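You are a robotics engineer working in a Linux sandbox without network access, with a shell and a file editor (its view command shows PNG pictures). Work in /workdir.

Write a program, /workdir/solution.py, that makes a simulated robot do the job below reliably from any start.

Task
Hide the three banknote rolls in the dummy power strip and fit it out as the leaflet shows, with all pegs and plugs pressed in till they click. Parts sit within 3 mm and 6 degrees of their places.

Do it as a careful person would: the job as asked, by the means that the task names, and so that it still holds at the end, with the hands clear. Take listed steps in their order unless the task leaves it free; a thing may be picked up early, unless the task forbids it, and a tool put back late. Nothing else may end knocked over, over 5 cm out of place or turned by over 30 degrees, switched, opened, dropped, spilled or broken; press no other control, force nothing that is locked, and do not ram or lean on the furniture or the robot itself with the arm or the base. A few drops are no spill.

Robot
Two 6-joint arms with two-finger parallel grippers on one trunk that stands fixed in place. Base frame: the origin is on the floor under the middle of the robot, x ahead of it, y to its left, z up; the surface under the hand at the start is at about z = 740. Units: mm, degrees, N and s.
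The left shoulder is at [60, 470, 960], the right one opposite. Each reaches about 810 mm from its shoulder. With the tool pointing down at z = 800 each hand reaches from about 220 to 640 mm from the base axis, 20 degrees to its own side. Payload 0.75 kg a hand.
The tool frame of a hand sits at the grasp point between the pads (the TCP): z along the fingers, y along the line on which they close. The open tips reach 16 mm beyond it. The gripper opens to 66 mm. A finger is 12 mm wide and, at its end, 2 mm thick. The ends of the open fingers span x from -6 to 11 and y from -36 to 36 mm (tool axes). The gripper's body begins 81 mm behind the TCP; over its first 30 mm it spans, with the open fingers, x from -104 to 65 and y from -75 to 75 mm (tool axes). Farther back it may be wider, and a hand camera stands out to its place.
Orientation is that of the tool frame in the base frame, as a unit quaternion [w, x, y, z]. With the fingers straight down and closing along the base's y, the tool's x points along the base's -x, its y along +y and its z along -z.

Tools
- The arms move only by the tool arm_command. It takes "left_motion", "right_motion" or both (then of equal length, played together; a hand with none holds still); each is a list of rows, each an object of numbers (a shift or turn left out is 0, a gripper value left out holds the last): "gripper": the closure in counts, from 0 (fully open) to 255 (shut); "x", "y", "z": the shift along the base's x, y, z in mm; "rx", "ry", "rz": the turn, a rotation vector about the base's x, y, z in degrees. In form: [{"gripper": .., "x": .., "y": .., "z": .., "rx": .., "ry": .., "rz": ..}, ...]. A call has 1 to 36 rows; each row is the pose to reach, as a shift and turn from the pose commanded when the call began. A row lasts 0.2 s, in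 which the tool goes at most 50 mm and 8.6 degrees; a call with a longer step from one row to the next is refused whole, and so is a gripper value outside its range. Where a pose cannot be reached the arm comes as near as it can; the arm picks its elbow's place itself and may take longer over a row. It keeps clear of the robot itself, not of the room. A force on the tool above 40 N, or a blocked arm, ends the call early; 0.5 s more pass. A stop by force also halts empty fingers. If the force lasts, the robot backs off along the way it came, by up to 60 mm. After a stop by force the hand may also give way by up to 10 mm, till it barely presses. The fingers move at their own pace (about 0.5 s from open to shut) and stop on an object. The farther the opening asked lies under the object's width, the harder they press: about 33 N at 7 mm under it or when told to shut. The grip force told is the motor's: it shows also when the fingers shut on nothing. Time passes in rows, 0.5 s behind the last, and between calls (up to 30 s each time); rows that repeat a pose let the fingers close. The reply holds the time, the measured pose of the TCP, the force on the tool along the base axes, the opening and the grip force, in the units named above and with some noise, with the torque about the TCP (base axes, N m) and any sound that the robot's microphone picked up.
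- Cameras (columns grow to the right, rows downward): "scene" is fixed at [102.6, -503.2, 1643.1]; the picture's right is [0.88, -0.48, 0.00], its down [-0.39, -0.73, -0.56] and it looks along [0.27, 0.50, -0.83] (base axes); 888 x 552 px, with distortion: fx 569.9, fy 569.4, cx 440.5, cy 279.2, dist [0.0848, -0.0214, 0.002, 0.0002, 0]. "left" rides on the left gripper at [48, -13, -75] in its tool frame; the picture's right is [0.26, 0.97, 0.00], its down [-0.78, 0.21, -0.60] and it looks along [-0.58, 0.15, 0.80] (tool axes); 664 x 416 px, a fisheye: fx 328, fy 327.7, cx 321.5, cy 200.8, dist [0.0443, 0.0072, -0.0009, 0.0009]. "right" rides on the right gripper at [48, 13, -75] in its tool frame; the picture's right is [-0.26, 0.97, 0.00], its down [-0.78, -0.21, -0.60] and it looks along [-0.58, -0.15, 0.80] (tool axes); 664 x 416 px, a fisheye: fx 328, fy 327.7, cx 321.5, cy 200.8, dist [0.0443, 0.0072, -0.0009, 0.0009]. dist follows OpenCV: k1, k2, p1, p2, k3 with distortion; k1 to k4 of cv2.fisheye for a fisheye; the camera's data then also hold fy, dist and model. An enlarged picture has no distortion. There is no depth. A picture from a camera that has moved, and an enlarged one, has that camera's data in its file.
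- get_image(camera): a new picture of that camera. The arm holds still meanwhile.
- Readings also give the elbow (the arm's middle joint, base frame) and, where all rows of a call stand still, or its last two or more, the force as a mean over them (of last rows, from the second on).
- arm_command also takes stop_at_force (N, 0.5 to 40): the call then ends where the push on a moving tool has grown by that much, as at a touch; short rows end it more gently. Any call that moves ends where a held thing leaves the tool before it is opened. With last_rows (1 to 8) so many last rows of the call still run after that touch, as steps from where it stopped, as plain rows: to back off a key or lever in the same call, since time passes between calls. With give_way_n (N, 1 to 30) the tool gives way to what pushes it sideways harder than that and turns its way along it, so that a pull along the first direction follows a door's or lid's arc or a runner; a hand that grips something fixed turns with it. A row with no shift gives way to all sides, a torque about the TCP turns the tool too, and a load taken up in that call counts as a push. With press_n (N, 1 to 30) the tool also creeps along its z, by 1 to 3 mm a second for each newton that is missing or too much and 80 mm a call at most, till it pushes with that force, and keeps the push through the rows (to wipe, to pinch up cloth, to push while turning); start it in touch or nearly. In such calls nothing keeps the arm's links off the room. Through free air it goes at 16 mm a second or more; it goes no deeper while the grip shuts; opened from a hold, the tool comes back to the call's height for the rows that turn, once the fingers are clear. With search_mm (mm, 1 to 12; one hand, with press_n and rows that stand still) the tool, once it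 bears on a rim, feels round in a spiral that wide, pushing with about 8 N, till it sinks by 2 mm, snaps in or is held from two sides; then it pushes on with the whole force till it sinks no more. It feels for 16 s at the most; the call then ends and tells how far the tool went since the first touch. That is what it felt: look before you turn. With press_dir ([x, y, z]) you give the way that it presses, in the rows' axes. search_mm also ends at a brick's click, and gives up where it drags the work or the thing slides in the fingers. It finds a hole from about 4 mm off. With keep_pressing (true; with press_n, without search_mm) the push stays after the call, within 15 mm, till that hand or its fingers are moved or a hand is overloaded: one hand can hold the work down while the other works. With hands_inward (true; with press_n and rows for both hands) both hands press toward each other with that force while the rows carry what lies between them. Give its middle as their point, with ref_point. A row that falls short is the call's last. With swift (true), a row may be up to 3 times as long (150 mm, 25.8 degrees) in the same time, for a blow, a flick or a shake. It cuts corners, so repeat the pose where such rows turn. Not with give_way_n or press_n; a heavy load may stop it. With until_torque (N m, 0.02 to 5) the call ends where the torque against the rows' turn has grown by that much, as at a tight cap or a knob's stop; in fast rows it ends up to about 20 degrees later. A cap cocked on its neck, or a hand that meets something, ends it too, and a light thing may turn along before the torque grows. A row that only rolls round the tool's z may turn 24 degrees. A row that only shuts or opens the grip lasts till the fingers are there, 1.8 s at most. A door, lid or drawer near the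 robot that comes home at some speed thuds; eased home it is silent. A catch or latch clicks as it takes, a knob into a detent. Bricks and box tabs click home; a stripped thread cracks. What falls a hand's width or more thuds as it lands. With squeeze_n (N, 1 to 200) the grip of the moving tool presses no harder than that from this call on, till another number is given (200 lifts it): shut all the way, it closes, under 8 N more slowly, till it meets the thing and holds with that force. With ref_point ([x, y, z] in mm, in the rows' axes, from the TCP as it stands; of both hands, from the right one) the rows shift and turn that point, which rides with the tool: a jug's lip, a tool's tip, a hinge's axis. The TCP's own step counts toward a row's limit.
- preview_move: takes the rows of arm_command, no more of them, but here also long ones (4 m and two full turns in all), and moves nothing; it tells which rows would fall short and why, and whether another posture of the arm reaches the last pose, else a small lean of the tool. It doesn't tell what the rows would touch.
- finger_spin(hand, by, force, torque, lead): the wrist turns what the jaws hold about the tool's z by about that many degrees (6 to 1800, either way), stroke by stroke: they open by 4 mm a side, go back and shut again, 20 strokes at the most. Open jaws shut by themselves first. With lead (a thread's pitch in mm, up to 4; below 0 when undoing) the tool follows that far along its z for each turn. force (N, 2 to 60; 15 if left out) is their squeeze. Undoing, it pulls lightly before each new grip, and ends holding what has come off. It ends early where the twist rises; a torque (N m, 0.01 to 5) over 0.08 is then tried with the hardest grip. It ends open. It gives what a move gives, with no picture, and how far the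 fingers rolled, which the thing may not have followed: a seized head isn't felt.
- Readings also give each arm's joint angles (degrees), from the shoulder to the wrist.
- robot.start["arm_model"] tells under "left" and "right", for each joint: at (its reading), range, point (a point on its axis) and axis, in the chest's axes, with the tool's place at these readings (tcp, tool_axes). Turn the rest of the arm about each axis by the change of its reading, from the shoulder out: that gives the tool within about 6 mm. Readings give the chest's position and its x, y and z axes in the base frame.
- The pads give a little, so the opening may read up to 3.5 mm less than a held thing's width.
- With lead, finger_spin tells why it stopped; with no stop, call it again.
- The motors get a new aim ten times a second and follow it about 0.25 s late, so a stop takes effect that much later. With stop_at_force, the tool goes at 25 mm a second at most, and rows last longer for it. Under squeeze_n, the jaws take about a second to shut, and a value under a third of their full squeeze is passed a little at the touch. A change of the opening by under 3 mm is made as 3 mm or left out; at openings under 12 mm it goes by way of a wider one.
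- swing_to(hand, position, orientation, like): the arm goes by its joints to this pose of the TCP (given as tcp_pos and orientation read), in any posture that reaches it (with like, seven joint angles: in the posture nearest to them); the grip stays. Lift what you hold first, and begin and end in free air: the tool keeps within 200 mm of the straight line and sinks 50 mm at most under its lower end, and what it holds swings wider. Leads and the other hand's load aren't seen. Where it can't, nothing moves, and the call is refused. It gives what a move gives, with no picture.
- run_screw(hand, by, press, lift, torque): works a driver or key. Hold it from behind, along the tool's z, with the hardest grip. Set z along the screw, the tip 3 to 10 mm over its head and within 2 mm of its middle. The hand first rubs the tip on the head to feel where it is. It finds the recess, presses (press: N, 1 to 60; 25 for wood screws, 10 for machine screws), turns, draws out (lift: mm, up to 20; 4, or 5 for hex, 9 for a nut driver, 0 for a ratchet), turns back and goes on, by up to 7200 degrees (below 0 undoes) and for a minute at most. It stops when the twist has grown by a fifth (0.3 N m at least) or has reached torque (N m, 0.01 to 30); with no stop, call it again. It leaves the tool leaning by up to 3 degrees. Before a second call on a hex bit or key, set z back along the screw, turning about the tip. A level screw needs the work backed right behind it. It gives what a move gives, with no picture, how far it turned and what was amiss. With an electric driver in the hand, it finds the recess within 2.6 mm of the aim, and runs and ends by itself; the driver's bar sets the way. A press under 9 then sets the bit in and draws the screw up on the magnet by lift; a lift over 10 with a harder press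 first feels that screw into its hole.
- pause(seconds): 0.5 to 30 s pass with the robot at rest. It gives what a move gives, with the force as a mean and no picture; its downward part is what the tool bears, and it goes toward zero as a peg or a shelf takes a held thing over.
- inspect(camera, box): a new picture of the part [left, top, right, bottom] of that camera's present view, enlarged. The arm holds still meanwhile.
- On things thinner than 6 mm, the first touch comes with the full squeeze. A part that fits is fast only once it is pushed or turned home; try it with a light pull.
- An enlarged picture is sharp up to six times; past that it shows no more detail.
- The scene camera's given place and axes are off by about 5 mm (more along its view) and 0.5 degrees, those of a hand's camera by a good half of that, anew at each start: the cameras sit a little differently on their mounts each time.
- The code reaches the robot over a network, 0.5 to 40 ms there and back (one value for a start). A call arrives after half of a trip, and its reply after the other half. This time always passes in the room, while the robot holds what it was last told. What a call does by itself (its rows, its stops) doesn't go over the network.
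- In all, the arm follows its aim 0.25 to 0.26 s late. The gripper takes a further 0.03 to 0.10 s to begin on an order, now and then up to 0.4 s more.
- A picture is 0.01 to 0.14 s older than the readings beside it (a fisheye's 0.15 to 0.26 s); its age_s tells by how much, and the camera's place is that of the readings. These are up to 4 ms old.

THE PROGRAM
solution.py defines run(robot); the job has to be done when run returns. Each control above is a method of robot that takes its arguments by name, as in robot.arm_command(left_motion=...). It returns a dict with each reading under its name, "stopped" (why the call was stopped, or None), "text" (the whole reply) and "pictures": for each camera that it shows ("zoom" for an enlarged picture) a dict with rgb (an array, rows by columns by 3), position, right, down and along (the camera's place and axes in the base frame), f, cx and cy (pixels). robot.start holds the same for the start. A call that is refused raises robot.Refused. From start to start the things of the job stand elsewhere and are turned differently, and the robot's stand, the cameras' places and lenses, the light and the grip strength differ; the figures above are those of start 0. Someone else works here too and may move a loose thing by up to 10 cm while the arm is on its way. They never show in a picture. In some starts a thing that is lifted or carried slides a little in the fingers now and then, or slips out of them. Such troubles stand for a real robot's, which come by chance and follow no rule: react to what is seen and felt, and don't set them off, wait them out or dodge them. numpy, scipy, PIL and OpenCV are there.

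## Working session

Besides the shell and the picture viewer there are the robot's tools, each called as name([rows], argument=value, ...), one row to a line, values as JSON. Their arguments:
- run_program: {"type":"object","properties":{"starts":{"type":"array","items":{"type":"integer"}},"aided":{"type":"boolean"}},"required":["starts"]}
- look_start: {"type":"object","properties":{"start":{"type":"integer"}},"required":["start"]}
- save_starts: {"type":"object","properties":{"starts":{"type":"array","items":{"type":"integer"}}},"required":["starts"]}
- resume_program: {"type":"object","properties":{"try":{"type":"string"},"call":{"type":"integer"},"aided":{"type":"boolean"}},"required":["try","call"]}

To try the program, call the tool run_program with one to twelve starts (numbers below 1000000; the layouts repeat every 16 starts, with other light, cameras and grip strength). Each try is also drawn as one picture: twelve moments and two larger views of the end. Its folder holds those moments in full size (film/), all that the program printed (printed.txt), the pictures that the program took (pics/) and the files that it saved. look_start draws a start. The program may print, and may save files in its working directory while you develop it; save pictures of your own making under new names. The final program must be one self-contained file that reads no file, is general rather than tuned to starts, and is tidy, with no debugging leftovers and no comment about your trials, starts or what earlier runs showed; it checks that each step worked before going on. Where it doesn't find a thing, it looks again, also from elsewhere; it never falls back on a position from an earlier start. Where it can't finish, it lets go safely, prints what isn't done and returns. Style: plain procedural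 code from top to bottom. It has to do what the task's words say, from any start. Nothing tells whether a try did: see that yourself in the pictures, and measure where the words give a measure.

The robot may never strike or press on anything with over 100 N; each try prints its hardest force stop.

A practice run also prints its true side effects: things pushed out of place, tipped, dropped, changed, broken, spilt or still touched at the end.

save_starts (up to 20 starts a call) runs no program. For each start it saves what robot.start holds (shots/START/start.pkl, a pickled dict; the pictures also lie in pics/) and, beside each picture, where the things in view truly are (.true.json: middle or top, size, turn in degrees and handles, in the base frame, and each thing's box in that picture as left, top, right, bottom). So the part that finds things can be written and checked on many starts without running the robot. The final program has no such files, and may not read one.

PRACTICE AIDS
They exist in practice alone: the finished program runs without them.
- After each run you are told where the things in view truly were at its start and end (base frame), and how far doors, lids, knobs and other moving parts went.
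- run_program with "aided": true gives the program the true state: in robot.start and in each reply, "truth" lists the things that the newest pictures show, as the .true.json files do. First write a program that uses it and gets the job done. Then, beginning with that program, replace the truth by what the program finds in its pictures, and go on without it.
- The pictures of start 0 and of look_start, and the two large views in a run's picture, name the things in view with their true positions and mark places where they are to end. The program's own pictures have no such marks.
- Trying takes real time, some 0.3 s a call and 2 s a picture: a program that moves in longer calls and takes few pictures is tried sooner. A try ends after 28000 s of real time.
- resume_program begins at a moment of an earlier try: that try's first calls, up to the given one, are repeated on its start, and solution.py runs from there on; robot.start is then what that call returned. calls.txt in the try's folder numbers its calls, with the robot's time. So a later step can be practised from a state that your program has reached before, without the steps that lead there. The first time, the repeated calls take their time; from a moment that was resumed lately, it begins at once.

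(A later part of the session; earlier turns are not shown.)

```bash
cd /workdir; cat src/a_geometry.py src/b_parts.py
```

```text
import itertools
import time

import cv2
import numpy as np
from scipy.spatial import ConvexHull
from scipy.spatial.transform import Rotation

# ---------------------------------------------------------------- frames
# Lengths are in mm and angles in degrees. A pose is a 4 x 4 matrix; a step is a shift and a rotation vector.

EX, EY, EZ = np.eye(3)
RANDOM = np.random.default_rng(1)


def frame(rot=np.eye(3), pos=(0, 0, 0)):
    pose = np.eye(4)
    pose[:3, :3] = rot
    pose[:3, 3] = pos
    return pose


def shift(*pos):
    return frame(pos=np.hstack(pos))


def turn(axis, degrees):
    return frame(cv2.Rodrigues(np.radians(degrees) * np.asarray(axis, float))[0])


def inverse(pose):
    rot = pose[:3, :3].T
    return frame(rot, -rot @ pose[:3, 3])


def apply(pose, points):
    return np.asarray(points, float) @ pose[:3, :3].T + pose[:3, 3]


def length(vectors):
    return np.sqrt(np.sum(np.square(vectors), -1))


def unit(vectors):
    return vectors / np.maximum(length(vectors), 1e-9)[..., None]


def motion(pivot, step):
    """The rigid motion that turns about the pivot and then shifts."""
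    return shift(pivot + step[:3]) @ turn(step[3:], 1) @ shift(-pivot)


def nudged(pose, step):
    return motion(pose[:3, 3], step) @ pose


def step_between(start, end):
    rot = Rotation.from_matrix(end[:3, :3] @ start[:3, :3].T)
    return np.r_[end[:3, 3] - start[:3, 3], rot.as_rotvec(degrees=True)]


def distance(a, b):
    """How far two poses are apart, in mm and in degrees."""
    return length(step_between(a, b).reshape(2, 3))


def spread(*sigmas):
    """A step's covariance from six standard deviations, or from one for its shift and one for its turn."""
    return np.diag(np.repeat(sigmas, 6 // len(sigmas)) ** 2.0)


# ---------------------------------------------------------------- shapes
# A shape has convex solids, which hide and collide, and samples of its edges, of its turned outlines
# and of its coloured faces, which are compared with pictures. A body is a shape with a pose.

# Mean and spread of log(red / green), log(blue / green) and log(brightness), each less that of the board.
TINTS = {'board': (0, -0.01, -0.05, 0.03, 0.06, 0.35), 'wood': (0.05, -0.22, 0.15, 0.04, 0.09, 0.5),
         'grey': (-0.17, 0.15, 0.42, 0.03, 0.06, 0.28), 'white': (-0.13, 0.08, 0.7, 0.03, 0.08, 0.27),
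         'black': (-0.15, 0.14, -0.5, 0.05, 0.07, 0.3), 'red': (0.8, -0.02, -0.15, 0.2, 0.1, 0.3),
         'yellow': (0.05, -0.95, 0.15, 0.07, 0.2, 0.3), 'green': (-0.74, -0.3, -0.1, 0.13, 0.08, 0.3),
         'blue': (-0.6, 0.61, 0, 0.08, 0.09, 0.25), 'note': (-0.39, 0.37, 0.35, 0.09, 0.09, 0.27),
         'pink': (0.22, 0.23, 0.38, 0.06, 0.07, 0.28), 'teal': (-0.82, 0.17, 0.12, 0.17, 0.07, 0.33),
         'purple': (0.18, 0.62, -0.12, 0.06, 0.15, 0.3)}
COLOURS = list(TINTS)


def new_shape():
    return {'corners': [], 'planes': [], 'edges': [], 'outlines': [], 'faces': []}


def finished(shape):
    sizes = {'corners': (24, 3), 'planes': (14, 4), 'edges': (14,), 'outlines': (7,), 'faces': (8,)}
    return {key: np.array(shape[key], float).reshape((-1,) + size) for key, size in sizes.items()}


def fractions(span, pitch):
    count = max(1, int(span / pitch + 0.43))
    return (np.arange(count) + 0.5) / count


def grid(*axes):
    return np.array(list(itertools.product(*axes)), float)


def add_solid(shape, corners):
    planes = ConvexHull(corners).equations
    repeated = np.tril(planes[:, :3] @ planes[:, :3].T > 0.99999, -1).any(1)
    shape['corners'].append(np.resize(corners, (24, 3)))
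    shape['planes'].append(np.resize(planes[~repeated], (14, 4)))


def add_block(shape, low, high):
    add_solid(shape, grid(*zip(low, high)))


def add_edge(shape, start, end, normal_a, normal_b, radius=0.0, pitch=2.5):
    """A straight edge between two faces, rounded with the radius."""
    start, end = np.array(start, float), np.array(end, float)
    span = length(end - start)
    for t in fractions(span, pitch):
        shape['edges'].append(np.r_[start + t * (end - start), (end - start) / span, normal_a, normal_b, radius, pitch])


def add_patch(shape, low, high, normal, colour, pitch=4.0):
    for point in grid(*[a + (b - a) * fractions(abs(b - a), pitch) for a, b in zip(low, high)]):
        shape['faces'].append(np.r_[point, normal, COLOURS.index(colour), pitch ** 2])


def add_box_edges(shape, low, high, radius=0.0, pitch=2.5, without=None):
    """A box's edges; `without` is the z side (-1 or 1) whose edges do not show."""
    middle, half, axes = np.add(low, high) / 2, np.subtract(high, low) / 2 - radius, np.eye(3)
    for along, sign_a, sign_b in itertools.product(range(3), (-1, 1), (-1, 1)):
        a, b = sign_a * axes[(along + 1) % 3], sign_b * axes[(along + 2) % 3]
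        if a[2] + b[2] != without:
            centre, reach = middle + (a + b) * half, axes[along] * half
            add_edge(shape, centre - reach, centre + reach, a, b, radius, pitch)


def add_box(shape, low, high, colour, radius=0.0, pitch=2.5, without=None):
    add_block(shape, np.add(low, 0.3 * radius), np.subtract(high, 0.3 * radius))
    add_box_edges(shape, low, high, radius, pitch, without)
    middle, half = np.add(low, high) / 2, np.subtract(high, low) / 2
    for normal in np.vstack([np.eye(3), -np.eye(3)]):
        if normal[2] != without:
            centre, reach = middle + normal * half, (1 - np.abs(normal)) * (half - radius / 2)
            add_patch(shape, centre - reach, centre + reach, normal, colour, 2 * pitch)


def add_opening(shape, x, y, half_x, half_y, z, pitch=3.0):
    """The rim of a rectangular pocket in a level face."""
    for side in (-1, 1):
        add_edge(shape, (x + side * half_x, y - half_y, z), (x + side * half_x, y + half_y, z), EZ, -side * EX, 0, pitch)
        add_edge(shape, (x - half_x, y + side * half_y, z), (x + half_x, y + side * half_y, z), EZ, -side * EY, 0, pitch)


def add_ring(shape, x, y, z, radius, up=1, hole=False, pitch=2.0, rounding=0.0):
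    """The level rim of a cylinder or of a hole."""
    for angle in 2 * np.pi * fractions(2 * np.pi * radius, pitch):
        radial = np.array([np.cos(angle), np.sin(angle), 0])
        shape['edges'].append(np.r_[np.array([x, y, z - up * rounding]) + (radius - rounding) * radial, np.cross(EZ, radial),
                                    up * EZ, up * EZ if hole else radial, rounding, pitch])


def add_turned(shape, x, y, profile, colour, pitch=2.0):
    """A surface of revolution about an upright axis, from (z, radius) pairs going upward."""
    for (z0, r0), (z1, r1) in zip(profile, profile[1:]):
        span = np.hypot(z1 - z0, r1 - r0)
        out, up = (z1 - z0) / span, (r0 - r1) / span
        add_solid(shape, np.array([(x + r * np.cos(a), y + r * np.sin(a), z)
                                   for z, r in ((z0, r0), (z1, r1)) for a in np.arange(12) * np.pi / 6]))
        for t in fractions(span, pitch):
            shape['outlines'].append([x, y, z0 + t * (z1 - z0), r0 + t * (r1 - r0), out, up, pitch])
        for t in fractions(span, 2 * pitch):
            radius = r0 + t * (r1 - r0)
            angles = 2 * np.pi * fractions(max(2 * np.pi * radius, 16 * pitch), 2 * pitch)
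            for c, s in zip(np.cos(angles), np.sin(angles)):
                shape['faces'].append([x + radius * c, y + radius * s, z0 + t * (z1 - z0), out * c, out * s, up,
                                       COLOURS.index(colour), 4 * np.pi * radius * pitch / len(angles)])


def solids_of(bodies):
    """The corners and the planes of all solids of the bodies."""
    return (np.concatenate([apply(pose, shape['corners']) for shape, pose in bodies]),
            np.concatenate([shape['planes'] @ inverse(pose) for shape, pose in bodies]))


def hidden(points, eye, bodies):
    """Which points have a solid between them and the eye."""
    corners, planes = solids_of(bodies)
    centres = corners.mean(1)
    radii = length(corners - centres[:, None]).max(1)
    ways = points - eye
    along = unit(ways) @ (centres - eye).T
    i, j = np.nonzero((length(centres - eye) ** 2 - along ** 2 < radii ** 2) & (along - radii < length(ways)[:, None]))
    slopes = (planes[j, :, :3] @ ways[i, :, None])[..., 0] + 1e-9
    crossings = -(planes @ np.r_[eye, 1])[j] / slopes
    enter, leave = np.where(slopes < 0, crossings, 0).max(1), np.where(slopes > 0, crossings, 1).min(1)
    blocked = np.zeros(len(points), bool)
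    blocked[i[np.maximum(enter, 0) < np.minimum(leave, 1)]] = True
    return blocked


# ---------------------------------------------------------------- the things of the job
# All places are given in the board's frame, which lies on the board's surface under the middle of the
# strip's base, with y along the strip toward its dark end.

PITCH = 54.0
PEG_HOLE = 148.1
BASE_TOP = 30.0
TABLE = -8.0
PLUG_HOLDERS = [(x, y) for x in (30, -65) for y in (-240, -325)]
PEG_HOLDERS = [(-170, -240), (-170, -300)]
STICK_HOLDER = (-170, -365, 13)
ROLL_HOLDERS = [(x, 245) for x in (40, -20, -80)]
ROLL_CRADLES = [(0, 82), (0, 0), (0, -82)]


def add_cradle(shape, x, y, floor, colour):
    for end in (-1, 1):
        for centre, half in (((0, 35), (5.7, 1.2)), ((-13.2, 21.6), (1.2, 1.2)), ((13.2, 21.6), (1.2, 1.2))):
            middle = np.array([x + centre[0], y + end * centre[1]])
            add_box(shape, np.r_[middle - half, floor], np.r_[middle + half, floor + 11], colour, 0, 3, without=-1)


def board_shape():
    shape = new_shape()
    add_block(shape, (-234.5, -419.4, TABLE), (84.2, 419.4, 0))
    add_box_edges(shape, (-234.5, -419.4, TABLE), (84.2, 419.4, 0), 0, 6, without=-1)
    add_opening(shape, -75.1, 0, 154.2, 414.3, 0, 6)
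    add_patch(shape, (-222, -407, 0), (72, 407, 0), EZ, 'board', 20)
    add_box_edges(shape, (-29, -162, 0), (29, 162, BASE_TOP), 0, 4, without=-1)
    add_opening(shape, 0, 0, 26.6, 134.2, BASE_TOP, 4)
    add_block(shape, (-29, -162, 0), (29, 162, 4))
    for side in (-1, 1):
        add_block(shape, (26.6 * side, -162, 0), (29 * side, 162, BASE_TOP))
        add_block(shape, (-29, 134.2 * side, 0), (29, 162 * side, BASE_TOP))
        add_ring(shape, 0, PEG_HOLE * side, BASE_TOP, 3.4, hole=True)
        add_edge(shape, (29 * side, -138, 0), (29 * side, 138, 0), side * EX, -EZ, 0, 4)
    for x, y in PLUG_HOLDERS:
        add_box(shape, (x - 13, y - 18, 0), (x + 13, y + 18, 20), 'wood', 0.4, 4)
        for side in (-1, 1):
            add_ring(shape, x, y + 9.5 * side, 20, 3, hole=True)
    for x, y in PEG_HOLDERS:
        add_box(shape, (x - 11, y - 11, 0), (x + 11, y + 11, 35), 'wood', 0.4, 4)
        add_ring(shape, x, y, 35, 3.8, hole=True)
    for holder, cradle in zip(ROLL_HOLDERS, ROLL_CRADLES):
        add_cradle(shape, *holder, 0, 'wood')
        add_cradle(shape, *cradle, 4, 'white')
    x, y, z = STICK_HOLDER
    add_box(shape, (x - 9, y - 13, 0), (x + 9, y + 13, z), 'wood', 0.4, 4)
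    return finished(shape)


def add_grid(shape, half, bottom, top, colour):
    """The rails, ribs and pierced ends round a row of five square openings."""
    borders = [-162] + [k * PITCH + side * half for k in range(-2, 3) for side in (-1, 1)] + [162]
    for y0, y1 in zip(borders[::2], borders[1::2]):
        add_block(shape, (-29, y0, bottom), (29, y1, top))
        add_patch(shape, (-24, y0 + 2, top), (24, y1 - 2, top), EZ, colour, 10)
    for k in range(-2, 3):
        add_opening(shape, 0, k * PITCH, half, half, top, 4)
    for side in (-1, 1):
        add_block(shape, (side * half, -162, bottom), (side * 29, 162, top))
        add_patch(shape, (side * half, -160, top), (side * 29, 160, top), EZ, colour, 10)
        add_ring(shape, 0, side * PEG_HOLE, top, 3.7, hole=True)


def deck_shape():
    shape = new_shape()
    add_box_edges(shape, (-29, -162, 4.3), (29, 162, 16), 0, 4)
    add_block(shape, (-26, -133, 0), (26, 133, 5))
    add_block(shape, (-29, -162, 5), (29, 162, 9.6))
    add_grid(shape, 21.6, 9.6, 16, 'grey')
    return finished(shape)


def face_frame_shape():
    shape = new_shape()
    add_box_edges(shape, (-29, -162, 0), (29, 162, 12), 0, 4)
    add_grid(shape, 19.2, 0, 12, 'white')
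    return finished(shape)


def insert_shape(colour):
    shape = new_shape()
    add_box(shape, (-21, -21, 0), (21, 21, 6), colour, 0.5)
    add_box(shape, (-18.5, -18.5, 6), (18.5, 18.5, 23.5), colour, 0.3, without=-1)
    if colour == 'black':
        add_box(shape, (-12, -8, 22.5), (12, 8, 28), 'red', 1, without=-1)
    else:
        for side in (-1, 1):
            add_ring(shape, 0, 9.5 * side, 23.5, 2.55, hole=True, pitch=0.8)
    return finished(shape)


def roll_shape():
    shape = new_shape()
    add_turned(shape, 0, 0, [(-32.3, 10), (-31.3, 11), (31.3, 11), (32.3, 10)], 'note')
    for side in (-1, 1):
        add_ring(shape, 0, 0, 32.2 * side, 10.4, side)
    return finished(shape)


def peg_shape():
    shape = new_shape()
    add_turned(shape, 0, 0, [(-34.1, 1), (-30.7, 2.9), (0, 2.9)], 'black', 1.5)
    add_turned(shape, 0, 0, [(0, 9), (9.1, 9), (11, 7.5)], 'black', 1.5)
    add_ring(shape, 0, 0, -34.1, 1, -1, pitch=1)
    add_ring(shape, 0, 0, -31.9, 2.9, -1, pitch=1, rounding=1.6)
    add_ring(shape, 0, 0, 0, 8.9, -1)
    add_ring(shape, 0, 0, 10, 9, rounding=1.6)
    add_ring(shape, 0, 0, 11, 7.5)
    add_patch(shape, (-5, -5, 11), (5, 5, 11), EZ, 'black')
    return finished(shape)


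def plug_shape(name):
    shape = new_shape()
    for side in (-1, 1):
        add_turned(shape, 0, 9.5 * side, [(-19, 0.8), (-17, 2), (0, 2)], 'grey', 1.5)
        add_ring(shape, 0, 9.5 * side, -19, 0.8, -1, pitch=1)
    if name == 'charger':
        add_box(shape, (-13, -18, 0), (13, 18, 42), 'white', 0.7)
        add_opening(shape, 0, 0, 2.75, 6.4, 42, 1.5)
    elif name == 'adaptor':
        add_box(shape, (-16, -21, 0), (16, 21, 48), 'black', 3)
    elif name == 'repeller':
        add_box(shape, (-20, -20, 0), (20, 20, 30), 'teal', 4)
    else:
        dome = [(23 + 19 * np.sin(a), 19 * np.cos(a)) for a in np.radians(np.arange(0, 89, 11))]
        add_turned(shape, 0, 0, [(0, 20), (18, 20)], 'pink')
        add_turned(shape, 0, 0, [(18, 19)] + dome, 'white')
        add_ring(shape, 0, 0, 0, 20, -1)
        add_ring(shape, 0, 0, 18, 20)
        add_patch(shape, (-13, -13, 0), (13, 13, 0), -EZ, 'pink', 6)
    return finished(shape)


def stick_shape():
    shape = new_shape()
    add_box(shape, (-2.25, -6, -11), (2.25, 6, 0), 'grey', 0, 1.5, without=1)
    add_box(shape, (-4.5, -8.5, 0), (4.5, 8.5, 22), 'purple', 1, 2)
    add_box(shape, (-4.5, -8.5, 22), (4.5, 8.5, 46), 'white', 2.5, 2)
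    return finished(shape)


def leaflet_shape():
    shape = new_shape()
    add_block(shape, (0, -210, 0), (3, 210, 297))
    add_box_edges(shape, (0, -210, 0), (3, 210, 297), 0, 8)
    return finished(shape)


def block_shape(*blocks):
    shape = new_shape()
    for low, high in blocks:
        add_block(shape, low, high)
    return finished(shape)


def finger_shape(side):
    """A finger in the tool's frame, with its inner face at y = 0."""
    sections = [(16, -0.8, 9.4, 0, 2.5), (-10, -11, 15, 2, 16.5), (-40, -22, 23, 5, 27), (-66, -26, 26, 5, 28)]
    shape = new_shape()
    for pair in zip(sections, sections[1:]):
        add_solid(shape, np.vstack([grid((x0, x1), (side * y0, side * y1), [z]) for z, x0, x1, y0, y1 in pair]))
    return finished(shape)


def finger_lines(width):
    """The edges of the fingers that their own camera sees as outlines."""
    shape = new_shape()
    for side in (-1, 1):
        for start, end, outward in (((8.3, 0, 16), (0.4, 0, 16), (0, -1, 0)), ((9.7, 3.3, 14), (14.7, 12.6, -10), (1, 1, 0)),
                                    ((-1.3, 0.2, 14), (-16.8, 4.5, -29), (0, -1, 0))):
            start, end = (np.add(point, (0, width / 2, 0)) * (1, side, 1) for point in (start, end))
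            sight = unit(start - (48, 0, -75))
            normal = unit(np.cross(end - start, sight))
            normal *= np.sign(normal @ np.multiply(outward, (1, side, 1)))
            add_edge(shape, start, end, unit(normal - sight), unit(normal + sight), 0, 1.5)
    return finished(shape)


BOARD = (board_shape(), frame())
LEAFLET = leaflet_shape()
STAND = block_shape(((-240, -595, 790), (174, 595, 835)), ((-260, -70, 835), (-110, 70, 1600)))
WALL = block_shape(((-800, 630, TABLE), (500, 700, 900)))
BASE = block_shape(((-31, -164, 0), (31, 164, BASE_TOP + 1)))
PINCH = np.array([4.3, 0, 12])
FINGERS = {side: finger_shape(side) for side in (-1, 1)}
PALM = block_shape(((-38, -75, -104), (31, 75, -66)), ((-114, -36, -133), (-30, 36, -93)),
                   ((-30, -30, -225), (30, 30, -104)))
LENS = block_shape(((31, -25, -112), (67, 25, -69)))
LINK = block_shape(((-30, -32, -40), (330, 32, 40)))


def new_part(name, shape, colours, rests, sites, folds, seat, under, depth, drop=0.0, clicks=False, homes=()):
    """Rests are (tilt, roll) pairs, sites are (height, line of the jaws, width, extra depth) and folds count its symmetry.

    The seat is its final pose, in the frame of the part under it or else in the board's. It goes in by the depth
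    and may be let go of from as high as the drop. Homes are poses in which it is worth looking for first.
    """
    faces = shape['faces']
    middle = np.average(faces[:, :3], 0, faces[:, 7]) * EZ
    points = np.vstack([shape['corners'].reshape(-1, 3), faces[:, :3]])
    rests = [turn(EY, tilt) @ turn(EZ, roll) @ shift(-middle) for tilt, roll in rests]
    return {'name': name, 'shape': shape, 'colours': [COLOURS.index(colour) for colour in colours], 'middle': middle,
            'points': points[ConvexHull(points).vertices], 'radius': length(points - middle).max(),
            'rests': [shift(0, 0, -apply(rest, points)[:, 2].min()) @ rest for rest in rests], 'sites': sites,
            'twins': np.array([turn(EZ, 360 * k / folds) for k in range(folds)]), 'seat': seat, 'under': under,
            'depth': depth, 'drop': drop, 'clicks': clicks, 'homes': list(homes),
            'pose': None, 'last': None, 'doubt': None, 'seated': False, 'pressed': 0, 'clicked': False, 'setbacks': 0}


def box_sites(heights, across_x, across_y, tall=None):
    """Sites across the sides at these heights, and from end to end where the height is given."""
    ends = [(tall / 2, EZ, tall, 0), (tall / 2, -EZ, tall, 0)] if tall else []
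    return [(z, line, width, 0) for z in heights for line, width in ((EX, across_x), (EY, across_y))] + ends


def new_parts():
    parts, lying = [], [(90, 0), (90, 90)]
    for k, (cradle, holder) in enumerate(zip(ROLL_CRADLES, ROLL_HOLDERS)):
        parts.append(new_part('roll %d' % (k + 1), roll_shape(), ['note'], [(90, 0), (0, 0)],
                              [(z, EY, 22, 0) for z in (0, 10, -10, 20, -20)], 36, shift(cradle, 15) @ turn(EX, 90), None, 11, 18,
                              homes=[shift(holder, 11) @ turn(EX, 90)]))
    parts.append(new_part('deck', deck_shape(), ['grey'], [(0, 0)], [], 2, shift(0, 0, BASE_TOP - 4.3), None, 4.3,
                          homes=[shift(-93, 0, 0)]))
    for k, colour in enumerate(('black', 'red', 'yellow', 'green', 'blue')):
        parts.append(new_part(colour + ' socket' if k else 'switch', insert_shape(colour), [colour] + ['red'] * (k == 0),
                              [(0, 0), (180, 0), (98, 0), (98, 90)], box_sites([17, 20], 37, 37) + box_sites([4], 42, 42, 23.5), 2,
                              shift(0, (2 - k) * PITCH, 9.6), 'deck', 6.4, 2))
    parts.append(new_part('frame', face_frame_shape(), ['white'], [(0, 0)], [], 2, shift(0, 0, 16), 'deck', 17.1,
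                          homes=[shift(-185, 0, 0)]))
    peg_sites = [(5.5, EY, 18, 0), (7, EY, 18, 0), (5.5, EY, 18, 2.5), (-10, EY, 5.8, 3.2), (-22, EY, 5.8, 3.2), (-22, EY, 5.8, 1)]
    for side, name in ((1, 'left peg'), (-1, 'right peg')):
        parts.append(new_part(name, peg_shape(), ['black'], [(90, 0), (78, 0), (180, 0)], peg_sites, 36,
                              shift(0, side * PEG_HOLE, 12), 'frame', 34.1, 1, True, [shift(holder, 35) for holder in PEG_HOLDERS]))
    round_sites = [(z, turn(EZ, heading)[:3, 0], width, 0) for z, width in ((10, 40), (23, 38)) for heading in range(0, 180, 15)]
    for name, colour, rests, sites, socket in (
            ('charger', 'white', lying + [(180, 0)], box_sites([12, 23, 33], 26, 36, 42), 'red'),
            ('adaptor', 'black', lying + [(180, 0)], box_sites([14, 27, 38], 32, 42, 48), 'yellow'),
            ('night light', 'pink', [(93, roll) for roll in range(0, 180, 30)] + [(45, 0), (61, 90)], round_sites, 'green'),
            ('repeller', 'teal', lying + [(180, 0), (45, 0), (61, 90)], box_sites([12, 20], 40, 40, 30), 'blue')):
        parts.append(new_part(name, plug_shape(name), [colour], rests, sites, 2, shift(0, 0, 23.5), socket + ' socket', 19, 1,
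                              True, [shift(holder, 20) for holder in PLUG_HOLDERS]))
    parts.append(new_part('stick', stick_shape(), ['purple'], lying, box_sites([10, 18, 27, 36], 9, 17), 2, shift(0, 0, 42),
                          'charger', 11, 1, True, [shift(STICK_HOLDER)]))
    return {part['name']: part for part in parts}
```

```bash
cd /workdir; cat src/c_vision.py src/d_kinematics.py
```

```text
# ---------------------------------------------------------------- cameras and edge fitting


def new_view(picture):
    u, _, vt = np.linalg.svd(np.array([picture['right'], picture['down'], picture['along']], float).T)
    return {'pose': frame(u @ vt, picture['position']), 'rgb': np.asarray(picture['rgb'], np.float32),
            'focal': np.array([picture['f'], picture.get('fy', picture['f'])], float),
            'centre': np.array([picture['cx'], picture['cy']], float),
            'model': picture.get('model'), 'dist': picture.get('dist'), 'screens': []}


def distorted(view, xy):
    r2 = xy[..., :1] ** 2 + xy[..., 1:] ** 2
    k = view['dist']
    if view['model'] == 'fisheye':
        r = np.sqrt(r2) + 1e-9
        t = np.arctan(r)
        return xy * (t / r * np.polyval([k[3], k[2], k[1], k[0], 1], t * t))
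    if view['model'] == 'radial':
        r2 = np.minimum(r2, 2.0)
        tangential = 2 * xy[..., :1] * xy[..., 1:] * [k[2], k[3]] + (r2 + 2 * xy ** 2) * [k[3], k[2]]
        return xy * np.polyval([k[4], k[1], k[0], 1], r2) + tangential
    return xy


def project(view, points):
    local = apply(inverse(view['pose']), points)
    return distorted(view, local[..., :2] / np.maximum(local[..., 2:], 1.0)) * view['focal'] + view['centre']


def pixels_per_mm(view, points):
    return view['focal'][0] / length(points - view['pose'][:3, 3])


def in_picture(view, points):
    pixels = project(view, points)
    ahead = unit(points - view['pose'][:3, 3]) @ view['pose'][:3, 2] > 0.45
    return ahead & np.all((pixels > 3) & (pixels < np.array(view['rgb'].shape[1::-1]) - 4), -1)


def sample(image, pixels):
    flat = np.asarray(pixels, np.float32).reshape(-1, 2)
    padded = np.resize(flat, (len(flat) // 2048 + 1, 2048, 2))
    values = cv2.remap(image, padded, None, cv2.INTER_LINEAR, borderMode=cv2.BORDER_REPLICATE)
    return values.reshape((-1,) + image.shape[2:])[:len(flat)].reshape(pixels.shape[:-1] + image.shape[2:])


def contour(shape, pose, eye):
    """The edge samples that face the eye, as rows of point, outward normal, length and outline flag."""
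    eye = apply(inverse(pose), eye)
    edges = shape['edges']
    sight = unit(eye - edges[:, :3])
    face_a, face_b = np.sum(edges[:, 6:9] * sight, 1), np.sum(edges[:, 9:12] * sight, 1)
    bisector = unit(edges[:, 6:9] + edges[:, 9:12])
    normal = np.cross(edges[:, 3:6], sight)
    seen_length = length(normal)
    normal = unit(normal) * np.where(np.sum(normal * bisector, 1) < 0, -1, 1)[:, None]
    outline = np.minimum(face_a, face_b) <= 0
    facing = (seen_length > 0.25) & np.where(outline, np.maximum(face_a, face_b) > 0.03,
                                             (np.minimum(face_a, face_b) > 0.15) & (edges[:, 12] < 1.6))
    points = edges[:, :3] + edges[:, 12:13] * np.where(outline[:, None], normal, bisector)
    rows = [np.c_[points, normal, seen_length * edges[:, 13], outline][facing]]
    turned = shape['outlines']
    sight = eye - turned[:, :3]
    cosine = (turned[:, 3] - turned[:, 5] * sight[:, 2] / turned[:, 4]) / (length(sight[:, :2]) + 1e-6)
    for side in (-1, 1) if len(turned) else ():
        angle = np.arctan2(sight[:, 1], sight[:, 0]) + side * np.arccos(cosine.clip(-1, 1))
        radial = np.c_[np.cos(angle), np.sin(angle), 0 * angle]
        rows.append(np.c_[turned[:, :3] + turned[:, 3:4] * radial, turned[:, 4:5] * radial + turned[:, 5:6] * EZ,
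                          turned[:, 6] * length(unit(sight)[:, :2]), np.ones(len(turned))][np.abs(cosine) < 0.98])
    return moved_samples(pose, np.vstack(rows))


def moved_samples(pose, rows):
    return np.c_[apply(pose, rows[:, :3]), rows[:, 3:6] @ pose[:3, :3].T, rows[:, 6:]]


def visible_edges(view, bodies, screens):
    eye = view['pose'][:3, 3]
    edges = np.vstack([contour(shape, pose, eye) for shape, pose in bodies])
    edges = edges[in_picture(view, edges[:, :3])]
    lifted = edges[:, :3] + 0.5 * edges[:, 3:6] * edges[:, 7:8] + unit(eye - edges[:, :3])
    return edges[~hidden(lifted, eye, bodies + screens + view['screens'])]


def visible_faces(view, bodies, screens):
    """The face samples in view, as rows of point, normal, colour and area seen."""
    eye = view['pose'][:3, 3]
    faces = np.vstack([moved_samples(pose, shape['faces']) for shape, pose in bodies])
    sight = unit(eye - faces[:, :3])
    facing = np.sum(sight * faces[:, 3:6], 1)
    faces[:, 7] *= facing
    keep = (facing > 0.12) & in_picture(view, faces[:, :3])
    return faces[keep][~hidden((faces[:, :3] + 1.5 * sight)[keep], eye, bodies + screens + view['screens'])]


def edge_pixels(view, edges):
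    """Where the edge samples fall in the picture, and the direction across them there."""
    pixels = project(view, edges[:, :3])
    return pixels, unit(project(view, edges[:, :3] + 0.1 * edges[:, 3:6]) - pixels)


def find_edges(view, pixels, across, reach):
    """For each sample, the offset (pixels, across the edge) of the best step in the picture, and its weight."""
    stride = max(0.7, reach / 10)
    offsets = stride * np.arange(-int(reach / stride) - 3, int(reach / stride) + 4)
    line = pixels[:, None] + offsets[:, None] * across[:, None]
    along = across[:, None, ::-1] * [1, -1]
    profile = sum(sample(view['rgb'], line + t * along) for t in (-1.8, -0.6, 0.6, 1.8)) / 4
    change = length(profile[:, 3:] + profile[:, 2:-1] - profile[:, 1:-2] - profile[:, :-3]) / 2
    contrast = change / (profile.mean((1, 2))[:, None] + 16)
    offsets = (offsets[1:-2] + offsets[2:-1]) / 2
    peaks = (change[:, 1:-1] >= change[:, :-2]) & (change[:, 1:-1] > change[:, 2:])
    merit = peaks * np.tanh(contrast[:, 1:-1] / 0.4) * np.exp(-(offsets[1:-1] / reach) ** 2)
    best, rows = np.argmax(merit, 1) + 1, np.arange(len(pixels))
    before, peak, after = (change[rows, best + d] for d in (-1, 0, 1))
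    between = np.clip(0.5 * (before - after) / np.minimum(before - 2 * peak + after, -1e-6), -1, 1)
    weight = np.clip((contrast[rows, best] - 0.04) / 0.2, 0, 1) * (merit[rows, best - 1] > 0)
    return offsets[best] + stride * between, weight


def pixel_slopes(view, points, pivot):
    """Pixel motion of the points per mm of shift and per degree of turn about the pivot."""
    per_mm = np.moveaxis(project(view, points + 0.01 * np.eye(3)[:, None]) - project(view, points), 0, -1) / 0.01
    return np.concatenate([per_mm, np.radians(np.cross((points - pivot)[:, None], per_mm))], -1)


def edge_distances(view):
    """For eight directions, each pixel's distance from the nearest edge that runs that way."""
    if 'distances' not in view:
        smooth = cv2.GaussianBlur(np.log(view['rgb'] + 16), (0, 0), 0.9)
        dx, dy = cv2.Sobel(smooth, -1, 1, 0), cv2.Sobel(smooth, -1, 0, 1)
        xx, yy, xy = np.sum(dx * dx, 2), np.sum(dy * dy, 2), np.sum(dx * dy, 2)
        angle, strength = 0.5 * np.arctan2(2 * xy, xx - yy), 500 * np.sqrt(xx + yy)
        ridge = cv2.Canny((strength * np.cos(angle)).astype(np.int16), (strength * np.sin(angle)).astype(np.int16),
                          110, 220, L2gradient=True) > 0
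        view['distances'] = np.stack([
            cv2.distanceTransform((~(ridge & (np.abs(np.cos(angle - k * np.pi / 8)) > 0.93))).astype(np.uint8),
                                  cv2.DIST_L2, 3) for k in range(8)]).clip(0, 200)
    return view['distances']


def cells(image, pixels):
    """Row and column indices of the pixels, kept inside the image."""
    column, row = np.moveaxis(np.rint(pixels).astype(np.int32), -1, 0)
    return row.clip(0, image.shape[0] - 1), column.clip(0, image.shape[1] - 1)


def on_edges(view, pixels, across, blur):
    """How well (0 to 1) each pixel lies on an edge of its own direction."""
    bins = np.round(np.arctan2(across[:, 1], across[:, 0]) * 8 / np.pi).astype(int) % 8
    return 1 / (1 + (edge_distances(view)[(bins,) + cells(view['rgb'], pixels)] / blur) ** 2)


def thinned(rows, count):
    return rows[np.unique(np.linspace(0, len(rows) - 1, count).astype(int))] if len(rows) > count else rows


def search_step(sights, pivot, covariance):
    """The step, within the covariance, that lays the edge samples of each (view, edges) on its picture's edges."""
    sights = [(view, thinned(edges, 240)) for view, edges in sights]
    root = np.linalg.cholesky(covariance + 1e-9 * np.eye(6))
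    scales = [np.median(length(length(pixel_slopes(view, edges[:, :3], pivot) @ root))) for view, edges in sights]
    if max(scales) < 2.5:
        return np.zeros(6)
    count = int(np.clip(60 * max(scales), 300, 2500))
    tries, scatter = np.vstack([np.zeros(6), 1.2 * RANDOM.normal(size=(count, 6))]), 0.5
    while True:
        steps = tries @ root.T
        rots = np.swapaxes(Rotation.from_rotvec(steps[:, 3:], degrees=True).as_matrix(), 1, 2)
        score = -0.003 * np.sum(tries ** 2, 1)
        for (view, edges), scale in zip(sights, scales):
            pixels = project(view, (edges[:, :3] - pivot) @ rots + (pivot + steps[:, None, :3]))
            agreement = on_edges(view, pixels, edge_pixels(view, edges)[1], max(1.2, 0.5 * scatter * scale))
            score += agreement.sum(1) / sum(len(rows) for _, rows in sights)
        best = np.argsort(-score)[:max(8, int(60 * scatter))]
        if scatter * max(scales) <= 3:
            return steps[best[0]]
        scatter *= 0.62
        parents = tries[best]
        tries = np.vstack([parents, parents[RANDOM.integers(len(parents), size=count // 2)]
                           + scatter * RANDOM.normal(size=(count // 2, 6))])


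def fit(views, bodies, screens, pivot, covariance):
    """Fit the bodies, as one rigid group that may move about the pivot within the covariance, to the views.

    Returns the step, the information that the pictures gave about it, the number of edge samples in view
    and the share of them that matched.
    """
    step, information, matched = np.zeros(6), np.zeros((6, 6)), np.zeros(0)
    firmness = np.linalg.inv(covariance + 1e-9 * np.eye(6))
    for reaches in ((), (5, 3.5), (2.5, 2, 2)):
        move = motion(pivot, step)
        moved = [(shape, move @ pose) for shape, pose in bodies]
        sights = [(view, moved_samples(inverse(move), visible_edges(view, moved, screens))) for view in views]
        sights = [(view, thinned(edges, 1500)) for view, edges in sights if len(edges) > 5]
        if not sights:
            return np.zeros(6), np.zeros((6, 6)), 0, 0.0
        if not reaches:
            step = search_step(sights, pivot, covariance)
        for reach in reaches:
            information, pull, matched = np.zeros((6, 6)), -firmness @ step, []
            for view, edges in sights:
                edges = moved_samples(motion(pivot, step), edges)
                pixels, across = edge_pixels(view, edges)
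                offset, weight = find_edges(view, pixels, across, reach)
                slopes = np.einsum('ni,nij->nj', across, pixel_slopes(view, edges[:, :3], pivot + step[:3]))
                noise = np.hypot(0.5, 0.2 * pixels_per_mm(view, edges[:, :3]))
                matched.extend((np.abs(offset) < 1.8 * noise) & (weight > 0.1))
                weight = weight / (1 + (offset / np.maximum(0.35 * reach, noise)) ** 2) ** 2 / (2 * noise) ** 2
                information += slopes.T @ (slopes * weight[:, None])
                pull += slopes.T @ (offset * weight)
            step = step + np.linalg.solve(information + firmness, pull)
    return step, information, len(matched), np.mean(matched)


# ---------------------------------------------------------------- arm kinematics

HANDS = ('left', 'right')
SIDE = {'left': 1, 'right': -1}
ARM = {}
DOWNWARD = frame(np.diag([-1.0, 1, -1]))


def learn_links(hand, reading):
    model = reading['arm_model'][hand]
    points, angles = np.array(model['point']), model['at']
    upper = points[3] - points[1]
    ARM[hand] = {'shoulder': points[1] + np.round(reading['chest position']),
                 'upper': length(upper), 'fore': length(points[5] - points[3]),
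                 'tool': length(model['tcp'] - points[5]),
                 'crook': np.degrees(np.arctan2(np.hypot(*upper[:2]), upper[2])) - angles[1]}


def spin(axis, degrees):
    """Rotation matrices about a coordinate axis (0, 1 or 2) for an array of angles."""
    c, s = np.cos(np.radians(degrees)), np.sin(np.radians(degrees))
    i, j = (axis + 1) % 3, (axis + 2) % 3
    rot = np.zeros(np.shape(degrees) + (3, 3))
    rot[..., axis, axis], rot[..., i, i], rot[..., j, j], rot[..., j, i], rot[..., i, j] = 1, c, c, s, -s
    return rot


def chain(hand, q):
    """Tool pose, joint axes and a point on each axis, for the joint angles q."""
    arm, side = ARM[hand], SIDE[hand]
    waist = spin(2, -side * q[0])
    elbow = arm['shoulder'] + arm['upper'] * (waist @ spin(1, q[1] + arm['crook']))[:, 2]
    fore = waist @ spin(1, q[1] + q[2] - 90)
    wrist = elbow + arm['fore'] * fore[:, 0]
    rolled = fore @ spin(0, -side * q[3])
    tool = rolled @ spin(1, q[4]) @ spin(0, -side * q[5]) @ spin(1, 90)
    axes = [-side * EZ, waist[:, 1], waist[:, 1], -side * fore[:, 0], rolled[:, 1], -side * tool[:, 2]]
    points = [arm['shoulder'], arm['shoulder'], elbow, wrist, wrist, wrist]
    return frame(tool, wrist + arm['tool'] * tool[:, 2]), np.array(axes), np.array(points)


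def forward(hand, q):
    return chain(hand, q)[0]


def jacobian(hand, q, point=None):
    """Shift (mm) of the point and turn (degrees) of the tool per degree of each joint."""
    pose, axes, points = chain(hand, q)
    lever = (pose[:3, 3] if point is None else point) - points
    return np.vstack([np.radians(np.cross(axes, lever)).T, axes.T])


def backward(hand, poses):
    """Joint angles (elbow up, wrist bent downward) for an array of tool poses, and the reach to spare."""
    arm, side = ARM[hand], SIDE[hand]
    wrist = poses[..., :3, 3] - arm['tool'] * poses[..., :3, 2] - arm['shoulder']
    level, span = np.hypot(wrist[..., 0], wrist[..., 1]), length(wrist)
    a, b = arm['upper'], arm['fore']
    bend = np.degrees(np.arccos(np.clip((span ** 2 - a * a - b * b) / (2 * a * b), -1, 1)))
    lift = np.degrees(np.arccos(np.clip((span ** 2 + a * a - b * b) / (2 * a * span), -1, 1)))
    azimuth = np.degrees(np.arctan2(wrist[..., 1], wrist[..., 0]))
    shoulder = np.degrees(np.arctan2(level, wrist[..., 2])) - lift - arm['crook']
    elbow = bend + arm['crook']
    fore = spin(2, azimuth) @ spin(1, shoulder + elbow - 90)
    rest = np.swapaxes(fore, -1, -2) @ poses[..., :3, :3] @ spin(1, -90)
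    pitch = np.degrees(np.arccos(np.clip(rest[..., 0, 0], -1, 1)))
    roll_a = np.degrees(np.arctan2(rest[..., 1, 0], -rest[..., 2, 0]))
    roll_b = np.degrees(np.arctan2(rest[..., 0, 1], rest[..., 0, 2]))
    return np.stack([-side * azimuth, shoulder, elbow, -side * roll_a, pitch, -side * roll_b], -1), a + b - span


def read_pose(hand, reading):
    w, x, y, z = reading[hand + '_orientation']
    return frame(Rotation.from_quat([x, y, z, w]).as_matrix(), reading[hand + '_tcp_pos'])


def read_joints(hand, reading):
    """The joint readings, sharpened with the finer reading of the tool's place."""
    q = np.delete(reading[hand + '_joint angles'], 2)
    weights = np.array([0.5, 0.5, 0.5, 1, 1, 1])
    slope = jacobian(hand, q) * weights[:, None]
    miss = step_between(forward(hand, q), read_pose(hand, reading)) * weights
    return q + np.linalg.solve(slope.T @ slope + np.eye(6), slope.T @ miss)
```

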